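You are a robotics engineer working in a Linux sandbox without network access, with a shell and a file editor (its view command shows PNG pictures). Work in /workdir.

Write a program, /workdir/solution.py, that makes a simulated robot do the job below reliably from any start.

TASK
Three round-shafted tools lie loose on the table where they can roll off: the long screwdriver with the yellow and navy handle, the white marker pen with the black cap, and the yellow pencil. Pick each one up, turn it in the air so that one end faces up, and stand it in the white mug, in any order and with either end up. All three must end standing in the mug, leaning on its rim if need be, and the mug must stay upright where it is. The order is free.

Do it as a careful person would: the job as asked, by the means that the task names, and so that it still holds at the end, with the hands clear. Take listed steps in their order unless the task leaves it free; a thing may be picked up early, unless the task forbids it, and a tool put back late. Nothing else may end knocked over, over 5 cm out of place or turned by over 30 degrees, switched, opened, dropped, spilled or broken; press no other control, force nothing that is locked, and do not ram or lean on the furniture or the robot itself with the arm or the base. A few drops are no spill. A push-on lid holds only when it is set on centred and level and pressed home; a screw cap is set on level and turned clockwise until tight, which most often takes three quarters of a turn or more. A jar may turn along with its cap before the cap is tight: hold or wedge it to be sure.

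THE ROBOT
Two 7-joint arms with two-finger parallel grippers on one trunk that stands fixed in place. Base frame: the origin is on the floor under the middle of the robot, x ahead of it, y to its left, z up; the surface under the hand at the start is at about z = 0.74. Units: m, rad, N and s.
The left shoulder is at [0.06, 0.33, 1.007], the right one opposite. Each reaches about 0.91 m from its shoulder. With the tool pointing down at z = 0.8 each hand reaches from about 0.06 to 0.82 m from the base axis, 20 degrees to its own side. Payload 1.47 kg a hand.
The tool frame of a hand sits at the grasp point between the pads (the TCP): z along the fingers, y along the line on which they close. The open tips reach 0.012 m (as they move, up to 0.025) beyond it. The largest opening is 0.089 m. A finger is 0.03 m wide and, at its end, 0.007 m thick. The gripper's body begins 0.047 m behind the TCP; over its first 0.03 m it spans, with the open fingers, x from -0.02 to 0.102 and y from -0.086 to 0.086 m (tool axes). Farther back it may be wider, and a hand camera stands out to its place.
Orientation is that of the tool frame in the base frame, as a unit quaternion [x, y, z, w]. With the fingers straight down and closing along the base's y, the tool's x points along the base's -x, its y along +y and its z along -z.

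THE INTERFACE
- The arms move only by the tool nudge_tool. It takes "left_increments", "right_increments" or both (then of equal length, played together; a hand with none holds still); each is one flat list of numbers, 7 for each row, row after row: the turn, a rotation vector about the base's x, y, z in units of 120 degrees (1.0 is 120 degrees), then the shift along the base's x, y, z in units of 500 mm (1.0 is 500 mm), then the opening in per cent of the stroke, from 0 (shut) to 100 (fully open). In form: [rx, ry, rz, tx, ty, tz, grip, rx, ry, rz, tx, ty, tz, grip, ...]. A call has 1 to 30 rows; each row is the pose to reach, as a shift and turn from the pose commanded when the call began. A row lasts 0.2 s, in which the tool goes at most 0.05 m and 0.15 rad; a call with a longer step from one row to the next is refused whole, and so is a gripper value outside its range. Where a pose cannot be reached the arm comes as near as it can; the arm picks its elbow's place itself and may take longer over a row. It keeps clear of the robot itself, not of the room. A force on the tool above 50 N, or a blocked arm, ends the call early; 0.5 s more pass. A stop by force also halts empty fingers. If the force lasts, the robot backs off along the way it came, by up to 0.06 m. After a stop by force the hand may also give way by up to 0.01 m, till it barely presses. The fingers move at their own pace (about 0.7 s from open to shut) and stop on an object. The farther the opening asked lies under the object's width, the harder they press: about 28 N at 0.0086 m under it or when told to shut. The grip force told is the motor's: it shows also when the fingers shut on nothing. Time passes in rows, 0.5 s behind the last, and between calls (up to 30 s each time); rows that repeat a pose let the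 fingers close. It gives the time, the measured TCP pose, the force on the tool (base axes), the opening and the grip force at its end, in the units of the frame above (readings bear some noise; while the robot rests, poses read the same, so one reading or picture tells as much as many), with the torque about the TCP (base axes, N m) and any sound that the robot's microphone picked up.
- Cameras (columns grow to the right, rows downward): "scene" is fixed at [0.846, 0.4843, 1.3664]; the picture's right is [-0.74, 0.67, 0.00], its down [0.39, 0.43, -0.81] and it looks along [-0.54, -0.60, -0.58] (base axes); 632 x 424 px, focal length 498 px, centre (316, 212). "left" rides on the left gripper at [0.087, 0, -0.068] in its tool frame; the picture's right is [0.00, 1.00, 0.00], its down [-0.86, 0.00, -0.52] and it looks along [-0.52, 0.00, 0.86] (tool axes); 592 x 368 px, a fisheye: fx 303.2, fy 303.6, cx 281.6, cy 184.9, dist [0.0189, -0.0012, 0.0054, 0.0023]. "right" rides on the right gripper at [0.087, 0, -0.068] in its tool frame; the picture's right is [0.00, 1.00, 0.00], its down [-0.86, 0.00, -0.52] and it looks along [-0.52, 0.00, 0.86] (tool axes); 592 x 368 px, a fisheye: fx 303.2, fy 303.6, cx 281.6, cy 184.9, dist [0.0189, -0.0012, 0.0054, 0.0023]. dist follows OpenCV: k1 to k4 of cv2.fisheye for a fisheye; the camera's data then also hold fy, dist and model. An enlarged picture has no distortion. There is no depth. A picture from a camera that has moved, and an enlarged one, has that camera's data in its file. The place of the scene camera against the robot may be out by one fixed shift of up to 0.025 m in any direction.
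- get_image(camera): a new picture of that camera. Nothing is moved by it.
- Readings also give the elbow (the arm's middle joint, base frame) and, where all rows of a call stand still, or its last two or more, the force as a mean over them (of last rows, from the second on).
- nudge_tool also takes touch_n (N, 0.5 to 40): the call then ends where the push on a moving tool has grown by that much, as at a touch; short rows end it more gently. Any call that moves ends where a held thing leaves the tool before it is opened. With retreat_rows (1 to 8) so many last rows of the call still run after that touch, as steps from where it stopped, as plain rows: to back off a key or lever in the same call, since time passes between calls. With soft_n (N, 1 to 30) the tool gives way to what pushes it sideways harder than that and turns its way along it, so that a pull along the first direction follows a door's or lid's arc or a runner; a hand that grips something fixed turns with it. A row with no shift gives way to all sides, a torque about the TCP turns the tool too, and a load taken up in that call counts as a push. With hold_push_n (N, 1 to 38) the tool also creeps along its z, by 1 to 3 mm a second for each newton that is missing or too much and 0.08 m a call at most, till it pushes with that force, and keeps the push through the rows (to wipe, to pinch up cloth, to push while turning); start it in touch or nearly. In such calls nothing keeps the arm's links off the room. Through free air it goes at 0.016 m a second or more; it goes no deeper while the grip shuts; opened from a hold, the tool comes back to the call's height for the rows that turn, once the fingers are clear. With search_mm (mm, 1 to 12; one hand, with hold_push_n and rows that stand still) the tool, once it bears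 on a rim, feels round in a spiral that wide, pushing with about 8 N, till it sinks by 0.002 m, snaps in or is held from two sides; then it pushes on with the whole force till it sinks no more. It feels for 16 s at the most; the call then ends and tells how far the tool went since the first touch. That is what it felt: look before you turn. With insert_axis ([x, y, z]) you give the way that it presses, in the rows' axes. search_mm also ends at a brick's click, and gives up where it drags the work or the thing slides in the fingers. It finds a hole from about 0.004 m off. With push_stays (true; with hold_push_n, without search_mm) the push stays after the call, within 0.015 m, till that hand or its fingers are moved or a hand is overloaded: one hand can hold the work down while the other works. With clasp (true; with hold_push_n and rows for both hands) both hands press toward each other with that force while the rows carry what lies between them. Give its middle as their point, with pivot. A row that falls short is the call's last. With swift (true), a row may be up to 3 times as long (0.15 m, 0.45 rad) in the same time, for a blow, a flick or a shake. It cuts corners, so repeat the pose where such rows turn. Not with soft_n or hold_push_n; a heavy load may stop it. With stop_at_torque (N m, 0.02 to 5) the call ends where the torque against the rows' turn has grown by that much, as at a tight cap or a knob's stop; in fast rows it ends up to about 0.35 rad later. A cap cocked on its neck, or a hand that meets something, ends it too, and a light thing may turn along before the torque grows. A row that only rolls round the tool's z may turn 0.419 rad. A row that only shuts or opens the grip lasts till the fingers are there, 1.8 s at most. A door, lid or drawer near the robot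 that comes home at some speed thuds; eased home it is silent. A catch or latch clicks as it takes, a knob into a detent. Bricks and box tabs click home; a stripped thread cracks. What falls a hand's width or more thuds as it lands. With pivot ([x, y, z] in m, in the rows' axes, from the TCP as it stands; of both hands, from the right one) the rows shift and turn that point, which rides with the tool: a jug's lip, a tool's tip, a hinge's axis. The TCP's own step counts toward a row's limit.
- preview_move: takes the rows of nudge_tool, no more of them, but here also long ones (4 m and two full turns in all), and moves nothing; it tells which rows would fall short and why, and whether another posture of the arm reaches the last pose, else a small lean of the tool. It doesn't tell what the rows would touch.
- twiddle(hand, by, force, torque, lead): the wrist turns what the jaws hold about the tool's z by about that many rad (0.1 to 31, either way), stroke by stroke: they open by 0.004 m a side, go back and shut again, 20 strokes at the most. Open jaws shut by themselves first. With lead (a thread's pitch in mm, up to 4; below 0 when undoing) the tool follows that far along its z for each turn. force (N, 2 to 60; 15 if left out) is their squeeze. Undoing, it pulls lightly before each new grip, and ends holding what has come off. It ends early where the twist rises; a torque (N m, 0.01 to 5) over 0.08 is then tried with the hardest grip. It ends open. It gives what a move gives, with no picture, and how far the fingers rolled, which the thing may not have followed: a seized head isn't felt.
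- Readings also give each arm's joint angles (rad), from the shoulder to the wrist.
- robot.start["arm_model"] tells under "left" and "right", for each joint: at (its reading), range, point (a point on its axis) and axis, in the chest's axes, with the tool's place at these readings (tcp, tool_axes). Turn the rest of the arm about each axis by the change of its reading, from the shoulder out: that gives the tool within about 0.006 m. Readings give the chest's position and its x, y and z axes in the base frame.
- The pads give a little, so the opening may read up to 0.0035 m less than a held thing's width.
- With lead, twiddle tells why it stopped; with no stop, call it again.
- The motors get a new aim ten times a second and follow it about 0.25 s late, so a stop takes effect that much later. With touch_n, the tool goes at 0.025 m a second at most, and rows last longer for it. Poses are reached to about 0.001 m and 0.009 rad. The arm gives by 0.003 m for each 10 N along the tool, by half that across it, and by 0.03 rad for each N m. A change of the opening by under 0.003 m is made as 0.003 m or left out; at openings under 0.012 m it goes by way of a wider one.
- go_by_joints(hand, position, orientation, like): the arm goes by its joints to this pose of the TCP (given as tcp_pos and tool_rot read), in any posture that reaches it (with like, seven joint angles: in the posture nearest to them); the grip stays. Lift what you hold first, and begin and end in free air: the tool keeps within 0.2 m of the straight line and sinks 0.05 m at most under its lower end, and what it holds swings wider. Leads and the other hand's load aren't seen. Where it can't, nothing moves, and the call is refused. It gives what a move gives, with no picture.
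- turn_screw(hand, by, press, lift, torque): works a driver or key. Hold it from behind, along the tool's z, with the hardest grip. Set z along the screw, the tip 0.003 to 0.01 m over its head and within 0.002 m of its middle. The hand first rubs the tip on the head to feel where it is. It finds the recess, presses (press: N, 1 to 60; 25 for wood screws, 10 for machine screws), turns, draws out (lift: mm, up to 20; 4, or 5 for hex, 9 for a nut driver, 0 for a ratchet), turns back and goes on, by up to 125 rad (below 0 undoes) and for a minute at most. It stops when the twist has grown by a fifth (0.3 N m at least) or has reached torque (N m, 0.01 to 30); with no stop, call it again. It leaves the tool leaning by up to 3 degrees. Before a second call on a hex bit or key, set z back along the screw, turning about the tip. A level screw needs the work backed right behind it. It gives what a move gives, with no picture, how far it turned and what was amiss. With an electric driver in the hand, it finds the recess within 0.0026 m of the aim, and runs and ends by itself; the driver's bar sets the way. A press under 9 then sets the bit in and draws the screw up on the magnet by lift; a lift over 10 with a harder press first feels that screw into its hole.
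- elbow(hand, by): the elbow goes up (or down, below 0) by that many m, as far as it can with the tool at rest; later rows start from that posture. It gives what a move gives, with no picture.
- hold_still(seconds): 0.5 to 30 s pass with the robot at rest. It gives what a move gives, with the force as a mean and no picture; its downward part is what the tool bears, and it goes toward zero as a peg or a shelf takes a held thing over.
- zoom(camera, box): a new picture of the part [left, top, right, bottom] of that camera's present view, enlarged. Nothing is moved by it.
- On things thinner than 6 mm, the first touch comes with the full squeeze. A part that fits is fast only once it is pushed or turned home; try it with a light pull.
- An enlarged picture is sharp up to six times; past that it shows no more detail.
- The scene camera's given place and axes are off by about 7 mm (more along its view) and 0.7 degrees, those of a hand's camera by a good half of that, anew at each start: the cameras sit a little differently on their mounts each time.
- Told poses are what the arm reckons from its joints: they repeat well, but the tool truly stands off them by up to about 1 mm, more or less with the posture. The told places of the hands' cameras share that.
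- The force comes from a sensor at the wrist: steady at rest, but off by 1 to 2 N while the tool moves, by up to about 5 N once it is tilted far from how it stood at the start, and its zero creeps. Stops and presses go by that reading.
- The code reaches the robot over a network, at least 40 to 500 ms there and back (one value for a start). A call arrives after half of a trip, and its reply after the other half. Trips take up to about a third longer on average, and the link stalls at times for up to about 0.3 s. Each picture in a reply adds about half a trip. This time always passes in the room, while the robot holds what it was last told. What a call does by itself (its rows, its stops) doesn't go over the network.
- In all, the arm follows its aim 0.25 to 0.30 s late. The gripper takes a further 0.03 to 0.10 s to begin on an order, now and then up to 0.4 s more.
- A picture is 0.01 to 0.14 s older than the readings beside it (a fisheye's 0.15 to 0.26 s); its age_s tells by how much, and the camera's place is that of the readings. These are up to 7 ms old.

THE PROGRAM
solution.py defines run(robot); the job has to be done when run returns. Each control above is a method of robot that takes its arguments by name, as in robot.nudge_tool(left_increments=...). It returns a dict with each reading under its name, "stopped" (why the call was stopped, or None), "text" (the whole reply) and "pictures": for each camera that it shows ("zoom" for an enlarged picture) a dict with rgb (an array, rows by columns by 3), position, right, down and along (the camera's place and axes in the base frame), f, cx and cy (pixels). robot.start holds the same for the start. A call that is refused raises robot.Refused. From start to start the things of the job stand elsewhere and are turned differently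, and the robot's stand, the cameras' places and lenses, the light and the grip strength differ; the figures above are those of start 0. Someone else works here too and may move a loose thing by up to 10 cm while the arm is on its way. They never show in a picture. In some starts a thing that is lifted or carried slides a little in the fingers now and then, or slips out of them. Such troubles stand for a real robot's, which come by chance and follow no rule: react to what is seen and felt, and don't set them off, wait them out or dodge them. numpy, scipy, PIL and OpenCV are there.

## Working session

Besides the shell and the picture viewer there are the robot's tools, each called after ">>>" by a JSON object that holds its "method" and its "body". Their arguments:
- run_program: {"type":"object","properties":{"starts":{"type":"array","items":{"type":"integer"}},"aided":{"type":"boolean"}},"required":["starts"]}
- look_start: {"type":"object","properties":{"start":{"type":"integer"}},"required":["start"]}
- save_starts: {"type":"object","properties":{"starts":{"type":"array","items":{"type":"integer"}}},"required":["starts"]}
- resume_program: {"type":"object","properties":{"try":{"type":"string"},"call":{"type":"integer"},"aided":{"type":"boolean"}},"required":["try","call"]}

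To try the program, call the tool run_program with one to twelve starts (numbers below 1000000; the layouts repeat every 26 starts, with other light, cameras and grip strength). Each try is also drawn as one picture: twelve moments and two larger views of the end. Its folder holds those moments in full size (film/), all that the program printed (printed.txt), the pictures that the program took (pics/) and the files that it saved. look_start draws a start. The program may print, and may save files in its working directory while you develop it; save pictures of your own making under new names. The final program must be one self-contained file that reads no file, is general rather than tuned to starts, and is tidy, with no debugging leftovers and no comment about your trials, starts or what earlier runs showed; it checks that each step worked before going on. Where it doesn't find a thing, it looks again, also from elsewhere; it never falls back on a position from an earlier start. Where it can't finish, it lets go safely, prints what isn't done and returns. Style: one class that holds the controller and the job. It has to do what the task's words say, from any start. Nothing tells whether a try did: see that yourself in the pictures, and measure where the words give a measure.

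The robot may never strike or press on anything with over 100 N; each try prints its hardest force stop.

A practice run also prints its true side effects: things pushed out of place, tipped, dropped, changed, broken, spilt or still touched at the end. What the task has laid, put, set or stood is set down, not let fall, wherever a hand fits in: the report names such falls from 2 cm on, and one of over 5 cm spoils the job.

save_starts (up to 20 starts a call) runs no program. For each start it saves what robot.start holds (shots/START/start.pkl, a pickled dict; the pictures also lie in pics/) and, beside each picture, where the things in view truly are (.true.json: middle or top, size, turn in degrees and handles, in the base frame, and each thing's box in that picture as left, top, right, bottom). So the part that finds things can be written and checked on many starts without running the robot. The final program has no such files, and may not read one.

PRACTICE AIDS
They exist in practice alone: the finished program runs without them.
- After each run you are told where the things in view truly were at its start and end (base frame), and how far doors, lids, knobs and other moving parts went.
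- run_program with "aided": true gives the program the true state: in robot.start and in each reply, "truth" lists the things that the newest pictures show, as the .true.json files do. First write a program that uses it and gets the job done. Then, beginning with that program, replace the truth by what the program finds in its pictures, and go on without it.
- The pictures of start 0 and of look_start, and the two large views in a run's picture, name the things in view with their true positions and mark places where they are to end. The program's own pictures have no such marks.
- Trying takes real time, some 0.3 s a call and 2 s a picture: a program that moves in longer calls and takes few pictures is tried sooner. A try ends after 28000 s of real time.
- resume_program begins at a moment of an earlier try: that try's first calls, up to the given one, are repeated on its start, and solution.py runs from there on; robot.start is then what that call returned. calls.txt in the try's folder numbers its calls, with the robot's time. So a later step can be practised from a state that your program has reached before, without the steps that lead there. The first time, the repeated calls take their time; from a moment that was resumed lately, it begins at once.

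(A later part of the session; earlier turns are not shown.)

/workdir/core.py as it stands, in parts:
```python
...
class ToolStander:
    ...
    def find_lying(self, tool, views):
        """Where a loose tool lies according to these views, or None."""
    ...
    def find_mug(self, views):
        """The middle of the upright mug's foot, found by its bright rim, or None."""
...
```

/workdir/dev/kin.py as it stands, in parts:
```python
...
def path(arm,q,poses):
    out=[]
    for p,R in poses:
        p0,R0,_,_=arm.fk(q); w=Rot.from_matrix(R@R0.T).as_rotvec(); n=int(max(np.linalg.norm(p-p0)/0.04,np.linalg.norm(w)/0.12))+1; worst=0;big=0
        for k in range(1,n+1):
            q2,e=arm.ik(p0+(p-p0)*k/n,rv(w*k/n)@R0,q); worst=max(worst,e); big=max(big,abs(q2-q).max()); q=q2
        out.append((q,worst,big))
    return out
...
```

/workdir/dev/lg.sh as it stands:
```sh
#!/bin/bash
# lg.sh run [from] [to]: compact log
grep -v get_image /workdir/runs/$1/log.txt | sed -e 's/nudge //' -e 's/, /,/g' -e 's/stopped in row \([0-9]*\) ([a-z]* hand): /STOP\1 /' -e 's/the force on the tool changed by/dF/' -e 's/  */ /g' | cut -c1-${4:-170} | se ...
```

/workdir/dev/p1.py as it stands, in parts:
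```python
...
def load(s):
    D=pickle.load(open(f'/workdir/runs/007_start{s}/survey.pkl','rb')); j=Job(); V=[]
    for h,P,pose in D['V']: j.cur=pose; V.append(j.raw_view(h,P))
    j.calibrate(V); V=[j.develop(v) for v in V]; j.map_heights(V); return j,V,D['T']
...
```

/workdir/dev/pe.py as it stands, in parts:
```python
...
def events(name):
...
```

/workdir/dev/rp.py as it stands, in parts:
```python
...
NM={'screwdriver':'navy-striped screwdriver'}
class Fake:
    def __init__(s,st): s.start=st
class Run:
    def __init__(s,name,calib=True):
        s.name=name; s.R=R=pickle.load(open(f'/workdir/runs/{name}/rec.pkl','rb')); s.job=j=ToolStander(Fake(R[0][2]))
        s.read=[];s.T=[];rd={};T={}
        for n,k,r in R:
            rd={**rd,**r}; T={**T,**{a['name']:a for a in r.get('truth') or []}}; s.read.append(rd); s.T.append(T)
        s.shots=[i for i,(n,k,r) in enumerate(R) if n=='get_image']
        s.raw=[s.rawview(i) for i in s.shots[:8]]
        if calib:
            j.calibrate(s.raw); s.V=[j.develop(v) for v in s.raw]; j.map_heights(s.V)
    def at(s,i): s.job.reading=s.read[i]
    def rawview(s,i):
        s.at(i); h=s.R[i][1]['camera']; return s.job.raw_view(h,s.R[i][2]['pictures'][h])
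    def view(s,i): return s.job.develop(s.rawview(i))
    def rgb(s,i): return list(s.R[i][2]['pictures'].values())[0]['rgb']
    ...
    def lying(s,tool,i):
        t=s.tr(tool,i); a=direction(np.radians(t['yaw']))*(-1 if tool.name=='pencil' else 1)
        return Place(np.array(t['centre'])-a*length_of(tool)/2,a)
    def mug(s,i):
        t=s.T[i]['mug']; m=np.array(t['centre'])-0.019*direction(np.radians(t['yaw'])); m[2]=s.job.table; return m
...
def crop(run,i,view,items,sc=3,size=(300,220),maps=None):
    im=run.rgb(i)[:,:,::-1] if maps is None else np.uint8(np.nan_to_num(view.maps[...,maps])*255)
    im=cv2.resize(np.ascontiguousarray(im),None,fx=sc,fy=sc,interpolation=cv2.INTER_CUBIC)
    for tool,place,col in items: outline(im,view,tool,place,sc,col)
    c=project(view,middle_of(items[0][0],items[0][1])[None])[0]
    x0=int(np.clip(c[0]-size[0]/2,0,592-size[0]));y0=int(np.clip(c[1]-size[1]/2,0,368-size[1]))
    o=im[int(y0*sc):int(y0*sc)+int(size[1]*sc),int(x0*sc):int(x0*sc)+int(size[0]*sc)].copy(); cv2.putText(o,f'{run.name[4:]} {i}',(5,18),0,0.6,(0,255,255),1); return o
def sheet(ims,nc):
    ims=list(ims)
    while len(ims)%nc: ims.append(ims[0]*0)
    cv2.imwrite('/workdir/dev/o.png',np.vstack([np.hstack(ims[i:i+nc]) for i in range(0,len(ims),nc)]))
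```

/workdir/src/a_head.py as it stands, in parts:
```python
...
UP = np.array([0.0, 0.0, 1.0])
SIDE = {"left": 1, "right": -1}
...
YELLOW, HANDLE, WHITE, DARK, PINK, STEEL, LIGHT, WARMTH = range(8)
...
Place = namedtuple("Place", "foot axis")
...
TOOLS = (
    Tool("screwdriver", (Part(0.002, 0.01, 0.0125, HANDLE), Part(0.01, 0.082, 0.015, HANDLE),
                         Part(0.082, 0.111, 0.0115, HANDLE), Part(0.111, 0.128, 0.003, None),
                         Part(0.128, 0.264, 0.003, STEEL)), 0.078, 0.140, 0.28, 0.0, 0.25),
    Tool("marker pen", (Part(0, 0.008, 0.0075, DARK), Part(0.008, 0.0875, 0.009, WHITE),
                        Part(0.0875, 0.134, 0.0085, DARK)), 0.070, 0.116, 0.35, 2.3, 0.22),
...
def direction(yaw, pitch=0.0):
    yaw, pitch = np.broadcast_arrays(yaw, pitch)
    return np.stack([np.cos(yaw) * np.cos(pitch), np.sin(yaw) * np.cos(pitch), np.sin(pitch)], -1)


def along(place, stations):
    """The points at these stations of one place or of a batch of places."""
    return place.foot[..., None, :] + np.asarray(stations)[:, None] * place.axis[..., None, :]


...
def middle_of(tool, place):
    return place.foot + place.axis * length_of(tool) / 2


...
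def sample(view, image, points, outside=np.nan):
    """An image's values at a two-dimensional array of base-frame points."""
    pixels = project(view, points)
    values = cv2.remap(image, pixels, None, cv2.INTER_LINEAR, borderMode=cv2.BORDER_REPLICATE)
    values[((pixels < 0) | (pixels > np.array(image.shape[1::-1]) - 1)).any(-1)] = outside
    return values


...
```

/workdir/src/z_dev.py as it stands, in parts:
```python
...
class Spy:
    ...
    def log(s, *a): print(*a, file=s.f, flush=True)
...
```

```bash
cd /workdir; python3 dev/sm.py '016*' | cut -c1-230; python3 dev/clr.py '016*'; dev/lg.sh 016_start75 9 70 150
```

```text
016_57 l:J3 0.8 J5 0.6 J4 0.9 J6 -0.95 J7 1.4 r:J3 1.5 J5 1.5 J4 1.3 J6 -1.25 J7 1.1 short=0 gbj=0 picks=SSMpP ins=-0.1/6 path=-0.7 slide=s+1/+0.11,s+6/+0.03
016_58 l:J3 1.4 J5 0.7 J4 0.9 J6 -1.00 J7 1.0 r:J3 1.4 J5 1.5 J4 0.9 J6 -1.18 J7 2.3 short=0 gbj=1 picks=SSMpP ins=-0.1/6 path=-1.1 slide=s+2/+0.12
016_59 l:J3 0.9 J5 0.9 J4 1.1 J6 -0.98 J7 1.9 r:J3 1.1 J5 1.4 J4 1.5 J6 -1.20 J7 1.0 short=0 gbj=0 picks=SSMP ins=-0.0/6 path=-1.1 slide=m+3/+0.08
016_62 l:J3 1.3 J5 0.8 J4 1.1 J6 -1.26 J7 1.2 r:J3 1.3 J5 1.1 J4 1.2 J6 -1.37 J7 0.8 short=0 gbj=0 picks=SSMpP ins=-0.0/6 path=-0.2
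016_70 l:J3 0.7 J5 0.8 J4 1.2 J6 -1.05 J7 1.5 r:J3 1.4 J5 1.4 J4 1.4 J6 -0.96 J7 2.8 short=0 gbj=0 picks=SSMpP ins=-0.0/6 path=-0.5
016_72 l:J3 1.1 J5 0.3 J4 1.1 J6 -1.23 J7 1.1 r:J3 1.5 J5 1.1 J4 1.6 J6 -1.36 J7 2.1 short=0 gbj=0 picks=SSMpP ins=-0.0/6 path=-0.7
016_74 l:J3 1.5 J5 0.8 J4 1.1 J6 -1.21 J7 1.4 r:J3 1.2 J5 1.4 J4 1.7 J6 -1.18 J7 2.3 short=0 gbj=0 picks=SSMpP ins=-0.0/6 path=-0.3
016_75 l:J3 0.9 J5 0.9 J4 0.8 J6 -1.15 J7 1.7 r:J3 1.5 J5 1.8 J4 1.4 J6 -1.22 J7 2.1 short=0 gbj=0 picks=SSSSSSSMMpP ins=-0.2/6 path=-0.9 slide=m+1/+0.07 !!! pick the screwdriver is no longer where it lay score 0.27971747820 !!! p
016_start57 | cush    48 @72 J7=0.05 | stap   121 @112 J7=0.23 | table   104 @72 J7=0.05
016_start58 | cush    29 @71 J7=-0.27 | stap   122 @113 J7=0.41 | table    87 @71 J7=-0.27
016_start59 | cush    51 @45 J7=-0.09 | stap   123 @45 J7=-0.09 | table   109 @45 J7=-0.09
016_start62 | cush    33 @46 J7=-0.48 | stap   107 @46 J7=-0.48 | table    87 @46 J7=-0.48
016_start70 | cush    45 @71 J7=0.11 | stap   122 @112 J7=0.18 | table    98 @112 J7=0.18
016_start72 | cush    31 @46 J7=-0.42 | stap   104 @46 J7=-0.42 | table    86 @46 J7=-0.42
016_start74 | cush    31 @72 J7=0.61 | stap   146 @72 J7=0.61 | table    88 @72 J7=0.61
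016_start75 | cush    61 @129 J7=0.66 | stap   114 @169 J7=0.21 | table   113 @87 J7=0.47
 #16 r n=14 t=39.4 p=[0.5482,-0.5085,1.0396] F=[0.3,0.4,0.3] w=0.0888 q=[0.71,0.36,-1.27,1.65,0.35,1.4,-0.25] 
calibrate: table=0.7401 [array([ 0. ,-2.2,-0.5,-3.7, 3.2, 0.9]),array([ 0.5,-1. ,-6.5, 8.9,-3.3,-0.1])] (1.1s)
find_mug: [0.8161 0.129 0.7401] s=0.82 ERR= (0.4s)
find_lying: screwdriver s=0.60 c=[0.5723 0.0994 0.7551] yaw=-35.0 el=0.0 (1.8s)
find_lying: marker pen s=0.70 c=[ 0.4586 -0.1137 0.7491] yaw=-0.1 el=0.0 (2.3s)
find_lying: pencil s=0.79 c=[ 0.6837 -0.3544 0.7439] yaw=156.7 el=0.0 (1.0s)
plan_grasp: left screwdriver stand=True [0.14 0.28 0.0147] cost=9.69 (0.0s)
plan_grasp: left screwdriver stand=False [0.06 0. 0.011] cost=0.39 (0.0s)
plan_grasp: right screwdriver stand=False [0.06 0. 0.011] cost=0.45 (0.0s)
> pick left screwdriver [0.06 0. 0.011]
 #17 l n=18 t=50.9 p=[0.5128,0.1409,0.8563] F=[0.1,0.4,-0.4] w=0.0888 q=[0.51,0.22,-0.12,2.12,0.04,0.82,-0.24] 
refit_lying: screwdriver s=0.28 c=[0.5723 0.0985 0.7551] yaw=-35.5 el=0.0 (0.1s)
!!! pick the screwdriver is no longer where it lay score 0.27971747820155074
> locate screwdriver
 #19 l n=7 t=53.7 p=[0.495,0.0238,0.9457] F=[0.2,0.0,-0.2] w=0.0888 q=[0.66,0.01,-0.03,2.22,-0.14,0.56,0.3] 
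 #21 l n=10 t=57.0 p=[0.5784,0.2071,0.9463] F=[0.0,0.1,-0.4] w=0.0888 q=[0.44,0.02,-0.22,2.2,0.14,0.58,-0.31] 
find_lying: screwdriver s=0.25 None (0.4s)
plan_path: bulge=[-0.04 -0. 0.01 0.04 0.01 0.07] merit=-0.05 (0.5s)
 #23 l n=16 t=62.4 p=[0.5924,0.1883,0.9811] F=[0.6,-1.5,-1.2] w=0.0888 q=[-0.17,0.35,0.47,2.6,0.05,-1.15,-0.16] 
 #25 r n=29 t=70.0 p=[0.6927,-0.1368,1.028] F=[1.3,1.5,-0.6] w=0.0888 q=[0.51,0.45,-0.61,1.82,1.81,1.3,-2.14] 
 #27 r n=9 t=73.5 p=[0.6904,-0.0114,1.0314] F=[1.0,0.8,0.2] w=0.0888 q=[0.92,0.39,-0.57,1.76,1.76,0.51,-1.8] 
find_mug: [0.8155 0.1276 0.7401] s=0.84 ERR= (0.1s)
find_standing: screwdriver s=0.07 None (0.3s)
plan_path: bulge=[-0.03 -0.02 -0.02 0.01 -0.15 -0.08] merit=-0.76 (0.5s)
 #30 r n=25 t=81.1 p=[0.5479,-0.5089,1.0399] F=[0.2,0.5,0.3] w=0.0888 q=[0.38,0.19,-0.81,1.66,0.14,1.35,-0.11] 
plan_path: bulge=[ 0.02 0. 0.05 -0.02 0.21 0.13] merit=-0.14 (0.5s)
 #31 l n=20 t=86.5 p=[0.4033,-0.0664,0.9513] F=[-0.4,-0.3,-0.6] w=0.0888 q=[0.91,0.03,-0.03,2.14,-0.09,0.72,0.27] 
 #33 l n=9 t=89.6 p=[0.5258,0.0911,0.9522] F=[-0.3,-0.6,-0.4] w=0.0888 q=[0.67,0.02,-0.22,2.15,0.1,0.71,-0.28] 
find_lying: screwdriver s=0.45 c=[0.5727 0.0989 0.7551] yaw=-34.5 el=0.0 (0.4s)
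plan_grasp: left screwdriver stand=True [0.14 0.28 0.0147] cost=9.69 (0.0s)
plan_grasp: left screwdriver stand=False [0.06 0. 0.011] cost=0.39 (0.0s)
plan_grasp: right screwdriver stand=False [0.06 0. 0.011] cost=0.45 (0.0s)
> pick left screwdriver [0.06 0. 0.011]
 #35 l n=6 t=92.5 p=[0.5134,0.1392,0.8551] F=[-0.4,-0.2,-0.1] w=0.0888 q=[0.63,0.22,-0.24,2.11,0.06,0.82,-0.25] 
refit_lying: screwdriver s=0.33 c=[0.5719 0.0985 0.7551] yaw=-34.7 el=0.0 (0.1s)
!!! pick the screwdriver is no longer where it lay score 0.3281422660537343
> locate screwdriver
 #37 l n=7 t=95.3 p=[0.4953,0.0244,0.9467] F=[0.1,-0.2,-0.9] w=0.0888 q=[0.78,0.01,-0.15,2.22,-0.12,0.56,0.3] 
 #39 l n=9 t=98.4 p=[0.5777,0.2066,0.945] F=[-0.5,0.0,-0.8] w=0.0888 q=[0.56,0.02,-0.34,2.22,0.14,0.56,-0.31] 
find_lying: screwdriver s=0.39 c=[0.5733 0.0987 0.7551] yaw=-34.4 el=0.0 (0.4s)
plan_grasp: left screwdriver stand=True [0.14 0.28 0.0147] cost=9.80 (0.0s)
plan_grasp: left screwdriver stand=False [0.06 0. 0.011] cost=0.39 (0.0s)
plan_grasp: right screwdriver stand=False [0.06 0. 0.011] cost=0.45 (0.0s)
> pick left screwdriver [0.06 0. 0.011]
 #41 l n=7 t=101.5 p=[0.5138,0.1388,0.8562] F=[0.1,0.4,-0.6] w=0.0888 q=[0.74,0.23,-0.35,2.11,0.11,0.82,-0.28] 
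refit_lying: screwdriver s=0.29 c=[0.5719 0.0985 0.7551] yaw=-34.9 el=0.0 (0.1s)
!!! pick the screwdriver is no longer where it lay score 0.2947003192386243
> locate screwdriver
 #43 l n=7 t=104.3 p=[0.4957,0.0243,0.9456] F=[-0.2,0.0,-0.5] w=0.0888 q=[0.9,0.02,-0.27,2.21,-0.12,0.56,0.3] 
 #45 l n=9 t=107.5 p=[0.5774,0.2066,0.9457] F=[-0.3,-0.3,-0.4] w=0.0888 q=[0.67,0.02,-0.45,2.21,0.16,0.56,-0.32] 
find_lying: screwdriver s=0.41 c=[0.5734 0.0991 0.7551] yaw=-34.5 el=0.0 (0.4s)
plan_grasp: left screwdriver stand=True [0.14 0.28 0.0147] cost=9.73 (0.0s)
plan_grasp: left screwdriver stand=False [0.06 0. 0.011] cost=0.39 (0.0s)
plan_grasp: right screwdriver stand=False [0.06 0. 0.011] cost=0.45 (0.0s)
> pick left screwdriver [0.06 0. 0.011]
 #47 l n=7 t=110.6 p=[0.5144,0.1398,0.8556] F=[-0.5,0.2,-0.1] w=0.0888 q=[0.8,0.24,-0.42,2.11,0.13,0.82,-0.3] 
refit_lying: screwdriver s=0.35 c=[0.5722 0.0986 0.7551] yaw=-34.7 el=0.0 (0.1s)
!!! pick the screwdriver is no longer where it lay score 0.34957218731554884
> locate screwdriver
 #49 l n=7 t=113.4 p=[0.4951,0.0238,0.946] F=[0.1,0.3,-0.5] w=0.0888 q=[0.97,0.01,-0.34,2.22,-0.13,0.56,0.3] 
 #51 l n=10 t=116.7 p=[0.5788,0.2077,0.9455] F=[-0.6,-0.1,-0.3] w=0.0888 q=[0.74,0.02,-0.52,2.21,0.15,0.56,-0.32] 
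find_lying: screwdriver s=0.38 c=[0.5736 0.0988 0.7551] yaw=-34.5 el=0.0 (0.4s)
```

```bash
cd /workdir; cat > /tmp/a.py <<'E'
import sys; sys.path.insert(0,'/workdir/dev')
from rp import *
r=Run('016_start75'); j=r.job; t=TOOLS[0]
pl=Place(np.array([0.5725,0.0988,0.755])-direction(np.radians(-34.5))*0.132,direction(np.radians(-34.5)))
ims=[]
for i in (18,20,22):
    v=r.view(i)
    ims+= [crop(r,i,v,[(t,pl,(0,0,255))],sc=1.4),crop(r,i,v,[(t,pl,(128,))],sc=1.4,maps=HANDLE),crop(r,i,v,[(t,pl,(128,))],sc=1.4,maps=STEEL)]
    P=along(pl,[0.015,0.03,0.05,0.07,0.09,0.1])+0.012*UP
    print(np.round(sample(v,v.colours,P[None])[0],2).tolist(), j.tint)
ims=[i if i.ndim==3 else cv2.cvtColor(i,cv2.COLOR_GRAY2BGR) for i in ims]
sheet(ims,3)
E
python3 /tmp/a.py
```

```text
[[-0.4399999976158142, -0.49000000953674316, -0.3400000035762787], [-0.3499999940395355, -0.3700000047683716, -0.25999999046325684], [-0.3100000023841858, -0.3400000035762787, -0.23000000417232513], [-0.3100000023841858, -0.3400000035762787, -0.23000000417232513], [0.6299999952316284, 0.5400000214576721, -0.8500000238418579], [0.6299999952316284, 0.5400000214576721, -0.7300000190734863]] {'left': np.float32(0.22140741), 'right': np.float32(0.32320356)}
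[[-1.2899999618530273, -1.350000023841858, -1.5], [-1.2999999523162842, -1.3700000047683716, -1.4600000381469727], [-0.6399999856948853, -0.699999988079071, -0.5299999713897705], [-0.6200000047683716, -0.6600000262260437, -0.5099999904632568], [0.3499999940395355, 0.25, -1.059999942779541], [0.3400000035762787, 0.25, -1.2100000381469727]] {'left': np.float32(0.22140741), 'right': np.float32(0.32320356)}
[[-0.6700000166893005, -0.6899999976158142, -0.4699999988079071], [-0.7300000190734863, -0.7400000095367432, -0.5099999904632568], [-0.6800000071525574, -0.7300000190734863, -0.5199999809265137], [-0.5400000214576721, -0.5799999833106995, -0.4399999976158142], [0.5600000023841858, 0.44999998807907104, -1.0], [0.5600000023841858, 0.44999998807907104, -1.0499999523162842]] {'left': np.float32(0.22140741), 'right': np.float32(0.32320356)}
```

View /workdir/dev/o.png

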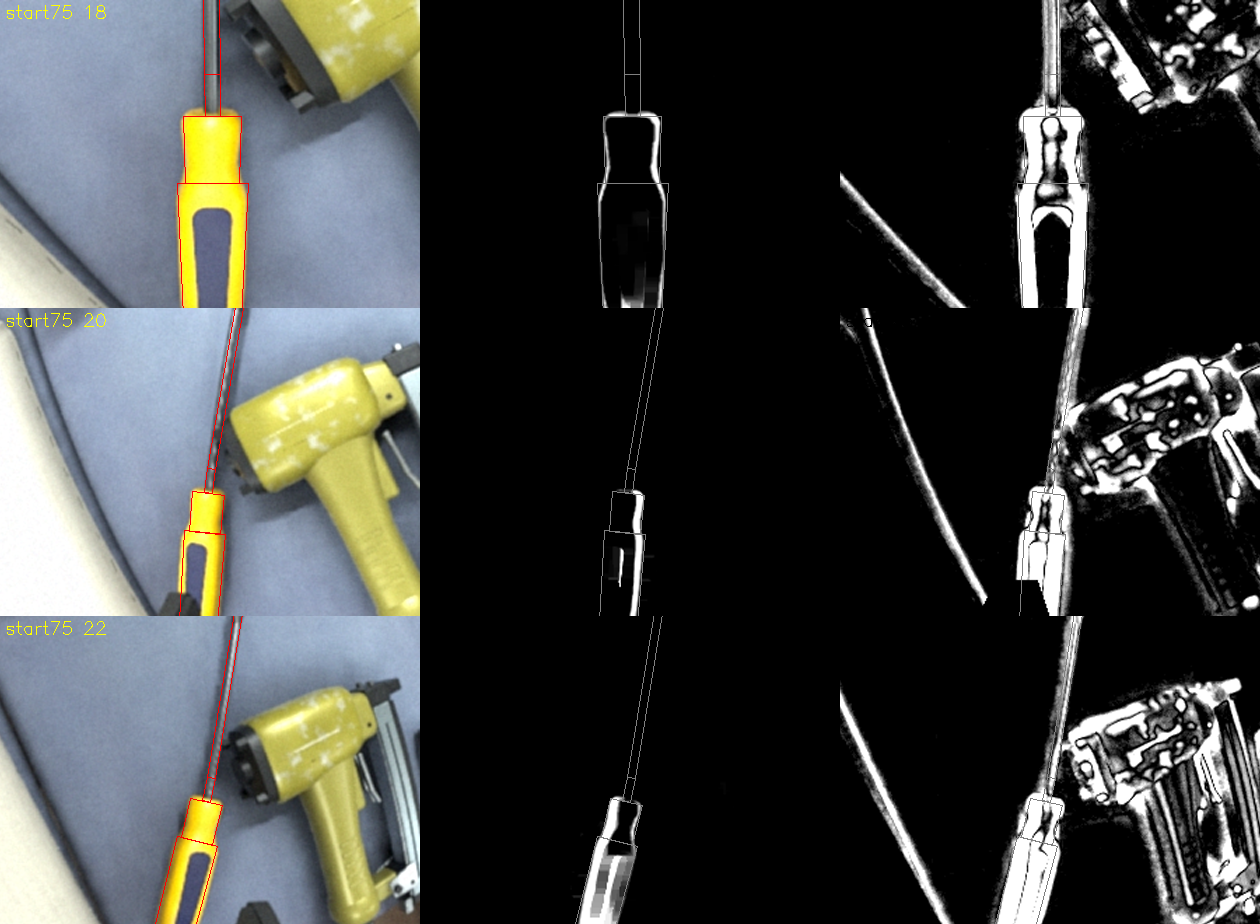

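>>> {"method": "save_starts", "body": {"starts": [1000,1001,1002,1003,1004,1005,1006,1007,1008,1009,1010,1011,1012,1013,1014,1015,1016,1017,1018,1019]}}

```text
shots/1000: start.pkl, pics/000_scene.true.json, pics/000_right.true.json, pics/000_left.true.json
shots/1001: start.pkl, pics/000_scene.true.json, pics/000_right.true.json, pics/000_left.true.json
shots/1002: start.pkl, pics/000_scene.true.json, pics/000_right.true.json, pics/000_left.true.json
shots/1003: start.pkl, pics/000_scene.true.json, pics/000_right.true.json, pics/000_left.true.json
shots/1004: start.pkl, pics/000_scene.true.json, pics/000_right.true.json, pics/000_left.true.json
shots/1005: start.pkl, pics/000_scene.true.json, pics/000_right.true.json, pics/000_left.true.json
shots/1006: start.pkl, pics/000_scene.true.json, pics/000_right.true.json, pics/000_left.true.json
shots/1007: start.pkl, pics/000_scene.true.json, pics/000_right.true.json, pics/000_left.true.json
shots/1008: start.pkl, pics/000_scene.true.json, pics/000_right.true.json, pics/000_left.true.json
shots/1009: start.pkl, pics/000_scene.true.json, pics/000_right.true.json, pics/000_left.true.json
shots/1010: start.pkl, pics/000_scene.true.json, pics/000_right.true.json, pics/000_left.true.json
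shots/1011: start.pkl, pics/000_scene.true.json, pics/000_right.true.json, pics/000_left.true.json
shots/1012: start.pkl, pics/000_scene.true.json, pics/000_right.true.json, pics/000_left.true.json
shots/1013: start.pkl, pics/000_scene.true.json, pics/000_right.true.json, pics/000_left.true.json
shots/1014: start.pkl, pics/000_scene.true.json, pics/000_right.true.json, pics/000_left.true.json
shots/1015: start.pkl, pics/000_scene.true.json, pics/000_right.true.json, pics/000_left.true.json
shots/1016: start.pkl, pics/000_scene.true.json, pics/000_right.true.json, pics/000_left.true.json
shots/1017: start.pkl, pics/000_scene.true.json, pics/000_right.true.json, pics/000_left.true.json
shots/1018: start.pkl, pics/000_scene.true.json, pics/000_right.true.json, pics/000_left.true.json
shots/1019: start.pkl, pics/000_scene.true.json, pics/000_right.true.json, pics/000_left.true.json
```

```bash
cd /workdir; cat dev/pe.py
```

```text
"""offline perception evaluation on recorded aided runs: pe.py kinds [run globs]"""
exec(open('/workdir/dev/rp.py').read())
import re,multiprocessing as mp
cv2.setNumThreads(1)
TN={t.name:t for t in TOOLS}
def events(name):
    ev=[];shots=[];pend=[];hold=None;last=[]
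    for l in open(f'/workdir/runs/{name}/log.txt'):
        m=re.match(r'  #(\d+) get_image',l)
        if m: pend.append(int(m[1])); continue
        m=re.match(r'> pick (\w+) ([a-z ]+) \[(.*)\]',l)
        if m: hand,tool,hold=m[1],TN[m[2]],Hold(*map(float,m[3].split())); pend=[]
        if l.startswith('refit_lying'): ev.append(('hover',pend[-1:],tool,hold,hand)); pend=[]
        if l.startswith('find_mug'):
            last=pend[-8:] if not ev else pend[-3:]; pend=[]; ev.append(('mug',last,None,None,None))
        if l.startswith('find_lying') and pend: ev.append(('lying',pend[-2:],TN[re.match(r'find_lying: ([a-z ]+) s=',l)[1]],None,None)); pend=[]
        if l.startswith('measure_hold'): ev.append(('hold',last,tool,hold,hand))
    return ev
def work(a):
    name,kinds=a; r=Run(name); j=r.job; out=[]; sc=[0]; o=j.optimise; cache={}
    def opt(*a,**k):
        x=o(*a,**k); sc[0]=x[1]; return x
    j.optimise=opt; first=True
    for kind,calls,tool,hold,hand in events(name):
        if kind not in kinds and not (kind=='mug' and 'stand' in kinds): continue
        if not calls: continue
        V=[cache.get(i) or cache.setdefault(i,r.view(i)) for i in calls]; i=calls[-1]; r.at(i); j.mug=r.mug(i)
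        for k in [k for k in cache if k<i-12]: del cache[k]
        if kind=='hover':
            tp=r.lying(tool,i); ex=Place(tp.foot+np.r_[j.random.normal(size=2)*0.003,0],tp.axis)
            p,s=j.refit_lying(tool,V,ex,0.015,0.1); e=(middle_of(tool,p)-middle_of(tool,tp))*1000
            out.append((kind,tool.name+('-st' if abs(hold.station-tool.grip)<0.004 else '-sh'),name,i,s,[e@tp.axis,e@np.cross(UP,tp.axis),np.degrees(wrap(bearing(p.axis)-bearing(tp.axis)))]))
        if kind=='lying':
            tp=r.lying(tool,i); p=j.find_lying(tool,V)
            e=(middle_of(tool,p)-middle_of(tool,tp))*1000 if p else np.full(3,np.nan)
            out.append((kind,tool.name,name,i,sc[0],[e@tp.axis,e@np.cross(UP,tp.axis),e[2]]))
        if kind=='hold':
            j.held[hand]=tool,hold
            try: j.measure_hold(hand,V)
            except RuntimeError: pass
            p=carried(j.pose(hand),j.held[hand][1]); e=(middle_of(tool,p)-r.tr(tool,i)['centre'])*1000; T=turn_of(j.pose(hand))
            out.append((kind,f'{tool.name}-{len(V)}',name,i,sc[0],[e@p.axis,e@T[:,1],e@np.cross(p.axis,T[:,1]),100*(j.held[hand][1].angle-hold.angle)])); j.held[hand]=None
        if kind=='mug':
            m=j.find_mug(V)
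            if 'mug' in kinds: out.append((kind,str(len(V)),name,i,sc[0],((m-j.mug)*1000)[:2] if m is not None else [np.nan]*2))
            if 'stand' in kinds and len(V) in (2,3) and m is not None:
                j.mug=m
                for t in TOOLS:
                    c=np.array(r.tr(t,i)['centre']); inside=np.linalg.norm((c-m)[:2])<0.05 and c[2]<0.9
                    j.standing={}; p=j.find_standing(t,V)
                    e=(middle_of(t,p)-c)*1000 if p is not None and inside else np.full(3,np.nan if inside else 0)
                    out.append(('stand',f"{t.name}-{len(V)}{'' if inside else '-NEG'}",name,i,sc[0],e[:2]))
    return out
if __name__=='__main__':
    kinds=sys.argv[1].split(','); names=sorted(os.path.basename(d) for g in (sys.argv[2:] or ['009_*','01*']) for d in glob.glob('/workdir/runs/'+g) if os.path.exists(d+'/rec.pkl'))
    with mp.Pool(2) as P: res=[x for o in P.map(work,[(n,kinds) for n in names],1) for x in o]
    pickle.dump(res,open('/tmp/pe.pkl','wb'))
    for key in sorted({x[:2] for x in res}):
        X=[x for x in res if x[:2]==key]; S=np.array([x[4] for x in X]); E=np.array([x[5] for x in X]); w=X[int(np.nan_to_num(abs(E),nan=99).max(1).argmax())]; lo=X[S.argmax() if 'NEG' in key[1] else S.argmin()]
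        print(f"{key[0]:5} {key[1]:18} n={len(X):2} s={S.min():.2f}/{np.median(S):.2f}/{S.max():.2f} @{lo[2][1:]}#{lo[3]}"+('' if 'NEG' in key[1] else f" mean={np.nanmean(E,0)} sd={np.nanstd(E,0)} worst={np.array(w[5])} @{w[2][1:]}#{w[3]}"))
```

```bash
cd /workdir; cat > /tmp/a.py <<'E'
import sys; sys.path.insert(0,'/workdir/dev')
from rp import *
def cloth(rgb):
    c=np.log(cv2.GaussianBlur(rgb.astype(np.float32),(0,0),1.6)+4); lit=c[c[...,1]>np.log(45)]; b=lit[:,2]-lit[:,0]
    t=np.percentile(b,85)
    for _ in range(3): t=np.median(b[abs(b-t)<0.08])
    return np.exp(np.median(lit[np.argsort(abs(b-t))[:len(lit)//6]],0))-4
rows=[]
for d in glob.glob('shots/*'):
    st=pickle.load(open(d+'/start.pkl','rb'))
    for h in SIDE: rows.append((d,h,*cloth(st['pictures'][h]['rgb'])))
for d in glob.glob('runs/01[46]*'):
    st=pickle.load(open(d+'/rec.pkl','rb'))[0][2]
    for h in SIDE: rows.append((d,h,*cloth(st['pictures'][h]['rgb'])))
rows.sort(key=lambda r:r[3])
print(len(rows))
for r in rows[:6]+rows[-14:]: print(r[0],r[1],np.round(r[2:]))
A=np.array([r[2:] for r in rows]); print(np.percentile(A[:,1],[0,5,25,50,75,95,100])); L=np.log(A+4); print(np.round(np.percentile(L[:,0]-L[:,1],[0,5,50,95,100]),2).tolist(),np.round(np.percentile(L[:,2]-L[:,1],[0,5,50,95,100]),2).tolist())
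for n in ('016_start75','016_start74'):
  R=pickle.load(open(f'runs/{n}/rec.pkl','rb'))
  print([(i,k['camera'][0],int(cloth(r['pictures'][k['camera']]['rgb'])[1])) for i,(n,k,r) in enumerate(R) if n=='get_image'])
E
python3 /tmp/a.py
```

```text
152
runs/016_start72 left [75. 83. 98.]
shots/31 left [ 77.  84. 103.]
shots/1004 left [ 82.  87. 101.]
shots/37 right [ 78.  88. 104.]
shots/11 right [ 88.  94. 105.]
shots/37 left [ 87.  94. 108.]
runs/016_start57 left [137. 151. 174.]
shots/16 left [141. 152. 165.]
shots/16 right [142. 153. 170.]
shots/1003 right [146. 153. 170.]
shots/12 left [137. 153. 181.]
runs/014_start50 left [142. 154. 179.]
runs/014_start43 right [145. 156. 180.]
shots/15 right [150. 156. 175.]
shots/1010 right [138. 156. 190.]
shots/1017 right [145. 158. 188.]
shots/39 right [143. 159. 191.]
shots/36 right [154. 164. 192.]
runs/014_start50 right [158. 170. 199.]
runs/016_start75 left [178. 196. 223.]
[ 83.3  96.  113.2 122.7 133.3 154.6 196.2]
[-0.17, -0.13, -0.08, -0.01, 0.04] [0.05, 0.09, 0.14, 0.2, 0.23]
[(1, 'l', 197), (2, 'r', 108), (4, 'l', 179), (6, 'l', 167), (8, 'l', 162), (11, 'r', 119), (13, 'r', 93), (15, 'r', 123), (18, 'l', 149), (20, 'l', 197), (22, 'l', 161), (24, 'l', 139), (26, 'r', 74), (28, 'r', 78), (29, 'l', 137), (32, 'l', 193), (34, 'l', 165), (36, 'l', 145), (38, 'l', 196), (40, 'l', 173), (42, 'l', 148), (44, 'l', 180), (46, 'l', 173), (48, 'l', 143), (50, 'l', 188), (52, 'l', 179), (54, 'l', 143), (65, 'l', 181), (67, 'l', 160), (69, 'l', 156), (71, 'l', 171), (80, 'r', 86), (82, 'r', 72), (84, 'r', 75), (92, 'r', 76), (94, 'r', 87), (95, 'l', 142), (98, 'l', 184), (108, 'r', 123), (110, 'r', 107), (113, 'l', 181), (121, 'r', 86), (123, 'r', 76), (125, 'r', 77), (133, 'r', 74), (135, 'r', 83), (136, 'l', 140), (139, 'r', 116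), (153, 'l', 189), (162, 'r', 75), (164, 'r', 81), (166, 'r', 81), (174, 'r', 80), (176, 'r', 83), (177, 'l', 133)]
[(1, 'l', 114), (2, 'r', 124), (4, 'l', 107), (6, 'l', 120), (8, 'l', 110), (11, 'r', 120), (13, 'r', 130), (15, 'r', 124), (18, 'l', 94), (30, 'l', 121), (39, 'r', 93), (41, 'r', 85), (43, 'r', 88), (51, 'r', 78), (53, 'r', 84), (54, 'l', 103), (57, 'l', 124), (65, 'r', 94), (67, 'r', 83), (69, 'r', 71), (77, 'r', 81), (79, 'r', 102), (80, 'l', 113), (83, 'r', 127), (97, 'l', 122), (106, 'r', 85), (108, 'r', 81), (110, 'r', 80), (118, 'r', 74), (120, 'r', 105), (121, 'l', 114)]
```

```bash
cd /workdir; python3 - <<'E'
s=open('dev/rp.py').read()
s=s.replace("""        s.read=[];s.T=[];rd={};T={}
""","""        s.read=[];s.T=[];rd={};T={}
        if os.environ.get('LEVEL'):
            lv=float(os.environ['LEVEL']); rng=np.random.default_rng(1); G={h:lv/cloth_level(R[0][2]['pictures'][h]['rgb'])[1] for h in SIDE}
            cast=np.exp([float(x) for x in os.environ.get('CAST','0,0,0').split(',')])
            for n,k,r in R:
                if n=='get_image':
                    p=r['pictures'][k['camera']]; im=p['rgb']*G[k['camera']]*cast
                    if os.environ.get('BLUR'): im=cv2.GaussianBlur(im,(0,0),float(os.environ['BLUR']))
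                    p['rgb']=np.uint8(np.clip(im+float(os.environ.get('NOISE',0))*rng.normal(size=im.shape),0,255))
""")
s=s.replace("class Fake:","""def cloth_level(rgb):
    c=np.log(cv2.GaussianBlur(rgb.astype(np.float32),(0,0),1.6)+4); lit=c[c[...,1]>np.log(45)]; b=lit[:,2]-lit[:,0]
    t=np.percentile(b,85)
    for _ in range(3): t=np.median(b[abs(b-t)<0.08])
    return np.exp(np.median(lit[np.argsort(abs(b-t))[:len(lit)//6]],0))-4
class Fake:""")
open('dev/rp.py','w').write(s)
s=open('dev/pe.py').read()
s=s.replace("""    for kind,calls,tool,hold,hand in events(name):
""","""    if 'survey' in kinds:
        j.mug=r.mug(16); out.append(('surv','table',name,0,0,[(j.table-0.74)*1000]))
        m=j.find_mug(r.V); out.append(('surv','mug',name,0,sc[0],((m-j.mug)*1000)[:2] if m is not None else [np.nan]*2))
        for tool in TOOLS:
            tp=r.lying(tool,16); p=j.find_lying(tool,r.V)
            e=(middle_of(tool,p)-middle_of(tool,tp))*1000 if p else np.full(3,np.nan)
            out.append(('surv',tool.name,name,0,sc[0],[e@tp.axis,e@np.cross(UP,tp.axis),e[2]]))
    for kind,calls,tool,hold,hand in events(name):
""")
open('dev/pe.py','w').write(s)
E
python3 - <<'E'
import pickle,numpy as np
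R=pickle.load(open('/workdir/runs/016_start75/rec.pkl','rb'))
im=R[18][2]['pictures']['left']['rgb']; m=(im[...,0]>200)&(im[...,2]<110); print(np.percentile(im[m],[5,25,50,75,95],axis=0))
E
time python3 dev/pe.py survey,hover,hold,mug,stand '013*' | cut -c1-150; echo; LEVEL=205 python3 dev/pe.py survey,hover,hold,mug,stand '013*' | cut -c1-150
```

```text
[[202. 195.  17.]
 [207. 201.  44.]
 [244. 211.  85.]
 [255. 252. 101.]
 [255. 255. 108.]]
hold  marker pen-1       n= 8 s=0.67/0.73/0.77 @13_start13#70 mean=[-2.3 -0.6  0.2  4.7] sd=[1.2 0.4 0.9 5.8] worst=[-3.4 -0.8 -1.4 14.7] @13_start0#8
hold  marker pen-2       n= 8 s=0.52/0.58/0.64 @13_start13#68 mean=[-1.9 -0.4  0.5  4.1] sd=[1.2 0.2 0.9 4.9] worst=[-2.7 -0.5 -0.4 15.1] @13_start0#8
hold  pencil-1           n= 8 s=0.63/0.70/0.73 @13_start14#95 mean=[-1.8 -0.1  0.9 -0.1] sd=[0.7 0.4 0.4 0.5] worst=[-2.9  0.1  0.4 -0.3] @13_start15#
hold  pencil-2           n= 8 s=0.65/0.70/0.75 @13_start14#93 mean=[-1.7 -0.1  1.   0.1] sd=[0.7 0.4 0.5 0.4] worst=[-2.7  0.6  1.1  0. ] @13_start15#
hold  screwdriver-1      n= 8 s=0.46/0.49/0.54 @13_start14#41 mean=[-2.1 -0.   0.8  4. ] sd=[1.2 0.4 0.9 4.7] worst=[-3.3 -0.2  1.5 13.7] @13_start14#
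hold  screwdriver-2      n= 8 s=0.40/0.51/0.55 @13_start13#42 mean=[-1.2 -0.   0.4  2.7] sd=[1.3 0.4 0.4 4.1] worst=[-0.4  0.   1.1 10.4] @13_start14#
hover marker pen-sh      n= 2 s=0.75/0.76/0.78 @13_start0#57 mean=[-1.6  0.8 -0.6] sd=[0.7 0.6 0. ] worst=[-2.4  1.4 -0.7] @13_start0#57
hover marker pen-st      n= 8 s=0.45/0.48/0.66 @13_start12#58 mean=[-0.4  1.2 -0.2] sd=[1.1 0.3 0.3] worst=[ 1.2  1.8 -0.8] @13_start12#58
hover pencil-sh          n= 7 s=0.72/0.88/0.96 @13_start12#85 mean=[-1.1 -0.1  0. ] sd=[0.7 0.9 0.4] worst=[-2.4 -0.4  0.6] @13_start11#96
hover pencil-st          n=10 s=0.84/0.94/0.96 @13_start15#96 mean=[ 0.1 -0.  -0.2] sd=[1.1 0.7 0.3] worst=[ 2.  -0.1 -0.6] @13_start12#98
hover screwdriver-sh     n= 8 s=0.59/0.63/0.65 @13_start12#18 mean=[ 0.1 -0.4 -0.5] sd=[0.8 0.6 0.3] worst=[ 1.6  0.1 -0.8] @13_start16#18
hover screwdriver-st     n= 8 s=0.45/0.68/0.75 @13_start12#31 mean=[ 0.1 -0.3 -0.3] sd=[0.8 1.  0.4] worst=[-0.5 -2.3 -0.4] @13_start12#31
mug   1                  n=24 s=0.30/0.59/0.71 @13_start12#124 mean=[-0.  -1.1] sd=[0.8 1.1] worst=[ 0.5 -3.5] @13_start11#43
mug   2                  n=24 s=0.41/0.72/0.89 @13_start12#122 mean=[-0.3 -1.1] sd=[0.7 1.1] worst=[-0.6 -2.9] @13_start11#41
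mug   3                  n=24 s=0.35/0.62/0.81 @13_start12#135 mean=[-0.2 -0.9] sd=[0.7 1. ] worst=[-0.7 -3. ] @13_start11#54
mug   8                  n= 8 s=0.68/0.82/0.86 @13_start12#15 mean=[-0.2 -0.6] sd=[1.2 0.8] worst=[ 2.7 -0.4] @13_start12#15
stand marker pen-2       n= 8 s=0.35/0.39/0.43 @13_start11#121 mean=[0.9 1.4] sd=[1.6 0.4] worst=[4.1 2.1] @13_start13#124
stand marker pen-2-NEG   n=16 s=0.08/0.11/0.14 @13_start13#68
stand marker pen-3       n=16 s=0.27/0.41/0.48 @13_start13#137 mean=[1.5 2.1] sd=[1.9 1. ] worst=[5.2 3.8] @13_start13#137
stand marker pen-3-NEG   n= 8 s=0.12/0.14/0.16 @13_start11#54
stand pencil-2-NEG       n=24 s=0.00/0.16/0.19 @13_start9#105
stand pencil-3           n= 8 s=0.55/0.60/0.66 @13_start12#135 mean=[2.1 1. ] sd=[2.1 3.7] worst=[ 2.4 10.6] @13_start9#118
stand pencil-3-NEG       n=16 s=0.20/0.25/0.27 @13_start11#54
stand screwdriver-2      n=16 s=0.41/0.45/0.50 @13_start13#124 mean=[-0.9 -1.9] sd=[1.2 0.8] worst=[-3.9 -3.3] @13_start0#81
stand screwdriver-2-NEG  n= 8 s=0.07/0.08/0.09 @13_start12#42
stand screwdriver-3      n=24 s=0.42/0.46/0.50 @13_start13#81 mean=[-0.3 -1.3] sd=[1.3 0.9] worst=[-3.6 -2.5] @13_start0#94
surv  marker pen         n= 8 s=0.64/0.69/0.73 @13_start13#0 mean=[-0.9  0.8 -1.1] sd=[0.8 0.9 0.9] worst=[-1.4  2.6 -0.2] @13_start9#0
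surv  mug                n= 8 s=0.68/0.82/0.86 @13_start12#0 mean=[-0.3 -0.7] sd=[1.  0.7] worst=[ 2.  -0.6] @13_start12#0
surv  pencil             n= 8 s=0.57/0.80/0.89 @13_start11#0 mean=[-0.9 -0.  -1.3] sd=[0.9 1.1 0.9] worst=[-0.9  1.3 -2.4] @13_start14#0
surv  screwdriver        n= 8 s=0.64/0.70/0.75 @13_start12#0 mean=[-0.8 -0.1 -1.1] sd=[0.9 0.7 0.9] worst=[-1.  -0.6 -2.2] @13_start14#0
surv  table              n= 8 s=0.00/0.00/0.00 @13_start0#0 mean=[-1.1] sd=[0.9] worst=[-2.2] @13_start14#0

hold  marker pen-1       n= 8 s=0.67/0.73/0.77 @13_start13#70 mean=[-2.3 -0.6  0.2  4.7] sd=[1.2 0.4 0.9 5.8] worst=[-3.4 -0.8 -1.4 14.8] @13_start0#8
hold  marker pen-2       n= 8 s=0.52/0.57/0.65 @13_start13#68 mean=[-2.  -0.4  0.5  4.1] sd=[1.2 0.2 0.9 4.8] worst=[-2.8 -0.5 -0.5 15. ] @13_start0#8
hold  pencil-1           n= 8 s=0.64/0.70/0.73 @13_start14#95 mean=[-1.9 -0.1  0.9 -0.2] sd=[0.8 0.4 0.4 0.5] worst=[-2.9 -0.9  1.2 -1. ] @13_start11#
hold  pencil-2           n= 8 s=0.65/0.70/0.75 @13_start14#93 mean=[-1.9 -0.1  0.9  0. ] sd=[0.7 0.4 0.5 0.5] worst=[-2.8 -0.6  0.3  0. ] @13_start12#
hold  screwdriver-1      n= 8 s=0.47/0.50/0.52 @13_start14#41 mean=[-2.2 -0.   0.9  3.9] sd=[1.1 0.4 0.8 4.7] worst=[-3.2 -0.2  1.5 13.6] @13_start14#
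hold  screwdriver-2      n= 8 s=0.41/0.52/0.57 @13_start13#42 mean=[-1.5 -0.   0.5  2.7] sd=[1.2 0.4 0.6 4.1] worst=[-0.5  0.   1.2 10.4] @13_start14#
hover marker pen-sh      n= 2 s=0.53/0.61/0.69 @13_start0#57 mean=[-1.5  0.8 -0.6] sd=[0.6 0.7 0. ] worst=[-2.1  1.5 -0.6] @13_start0#57
hover marker pen-st      n= 8 s=0.40/0.45/0.51 @13_start16#57 mean=[-0.3  1.2 -0.2] sd=[1.  0.3 0.3] worst=[ 1.3  1.7 -0.7] @13_start12#58
hover pencil-sh          n= 7 s=0.51/0.76/0.89 @13_start12#85 mean=[-1.3 -0.   0. ] sd=[1.2 0.9 0.6] worst=[-4.   0.1 -0.8] @13_start11#96
hover pencil-st          n=10 s=0.59/0.75/0.84 @13_start14#82 mean=[ 0.4 -0.2 -0.4] sd=[1.2 0.7 0.3] worst=[ 2.2  0.1 -0. ] @13_start12#111
hover screwdriver-sh     n= 8 s=0.17/0.19/0.42 @13_start14#18 mean=[-34.    4.8  -4.1] sd=[45.8  7.8  3.4] worst=[-99.9  13.6  -6.9] @13_start9#18
hover screwdriver-st     n= 8 s=0.29/0.35/0.46 @13_start12#31 mean=[-0.2 -0.3 -0.2] sd=[1.  0.9 0.5] worst=[-0.5 -2.4 -0.3] @13_start12#31
mug   1                  n=24 s=0.30/0.58/0.71 @13_start12#124 mean=[-0.  -1.1] sd=[0.9 1.1] worst=[ 0.4 -3.5] @13_start11#43
mug   2                  n=24 s=0.40/0.70/0.86 @13_start12#122 mean=[-0.3 -1.1] sd=[0.8 1. ] worst=[-0.6 -3. ] @13_start11#41
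mug   3                  n=24 s=0.34/0.57/0.81 @13_start12#135 mean=[-0.2 -0.9] sd=[0.7 1. ] worst=[-0.6 -3.1] @13_start11#54
mug   8                  n= 8 s=0.43/0.50/0.74 @13_start13#15 mean=[-0.3 -0.6] sd=[1.2 0.8] worst=[ 2.6 -0.4] @13_start12#15
stand marker pen-2       n= 8 s=0.36/0.40/0.43 @13_start11#121 mean=[1.  1.3] sd=[1.4 0.8] worst=[3.9 2.2] @13_start13#124
stand marker pen-2-NEG   n=16 s=0.08/0.12/0.15 @13_start13#68
stand marker pen-3       n=16 s=0.28/0.42/0.48 @13_start13#137 mean=[1.5 2.1] sd=[2.  1.2] worst=[5.3 3.6] @13_start13#81
stand marker pen-3-NEG   n= 8 s=0.12/0.14/0.16 @13_start11#54
stand pencil-2-NEG       n=24 s=0.00/0.17/0.19 @13_start9#105
stand pencil-3           n= 8 s=0.54/0.59/0.62 @13_start12#135 mean=[2.  1.4] sd=[2.  4.6] worst=[ 2.8 13.4] @13_start9#118
stand pencil-3-NEG       n=16 s=0.20/0.25/0.27 @13_start12#55
stand screwdriver-2      n=16 s=0.39/0.45/0.49 @13_start12#122 mean=[-0.8 -2. ] sd=[1.3 0.8] worst=[-4.  -3.5] @13_start0#81
stand screwdriver-2-NEG  n= 8 s=0.07/0.07/0.09 @13_start12#42
stand screwdriver-3      n=24 s=0.38/0.45/0.50 @13_start11#134 mean=[-0.2 -1.2] sd=[1.3 1. ] worst=[-3.6 -2.5] @13_start0#94
surv  marker pen         n= 8 s=0.51/0.58/0.65 @13_start14#0 mean=[-0.9  0.8 -1.1] sd=[0.9 0.9 0.9] worst=[-1.4  2.5 -0.2] @13_start9#0
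surv  mug                n= 8 s=0.43/0.50/0.74 @13_start13#0 mean=[-0.3 -0.6] sd=[1.2 0.8] worst=[ 2.7 -0.3] @13_start12#0
surv  pencil             n= 8 s=0.50/0.70/0.82 @13_start11#0 mean=[-1.3 -0.1 -1.3] sd=[1.2 1.2 0.9] worst=[-3.5 -1.9  0.3] @13_start11#0
surv  screwdriver        n= 8 s=0.41/0.48/0.61 @13_start9#0 mean=[-0.5 -0.6 -1.1] sd=[0.8 0.8 0.9] worst=[-0.8 -2.5  0.5] @13_start11#0
surv  table              n= 8 s=0.00/0.00/0.00 @13_start0#0 mean=[-1.1] sd=[0.9] worst=[-2.3] @13_start13#0
real	0m55.259s
user	1m45.926s
sys	0m1.888s
```

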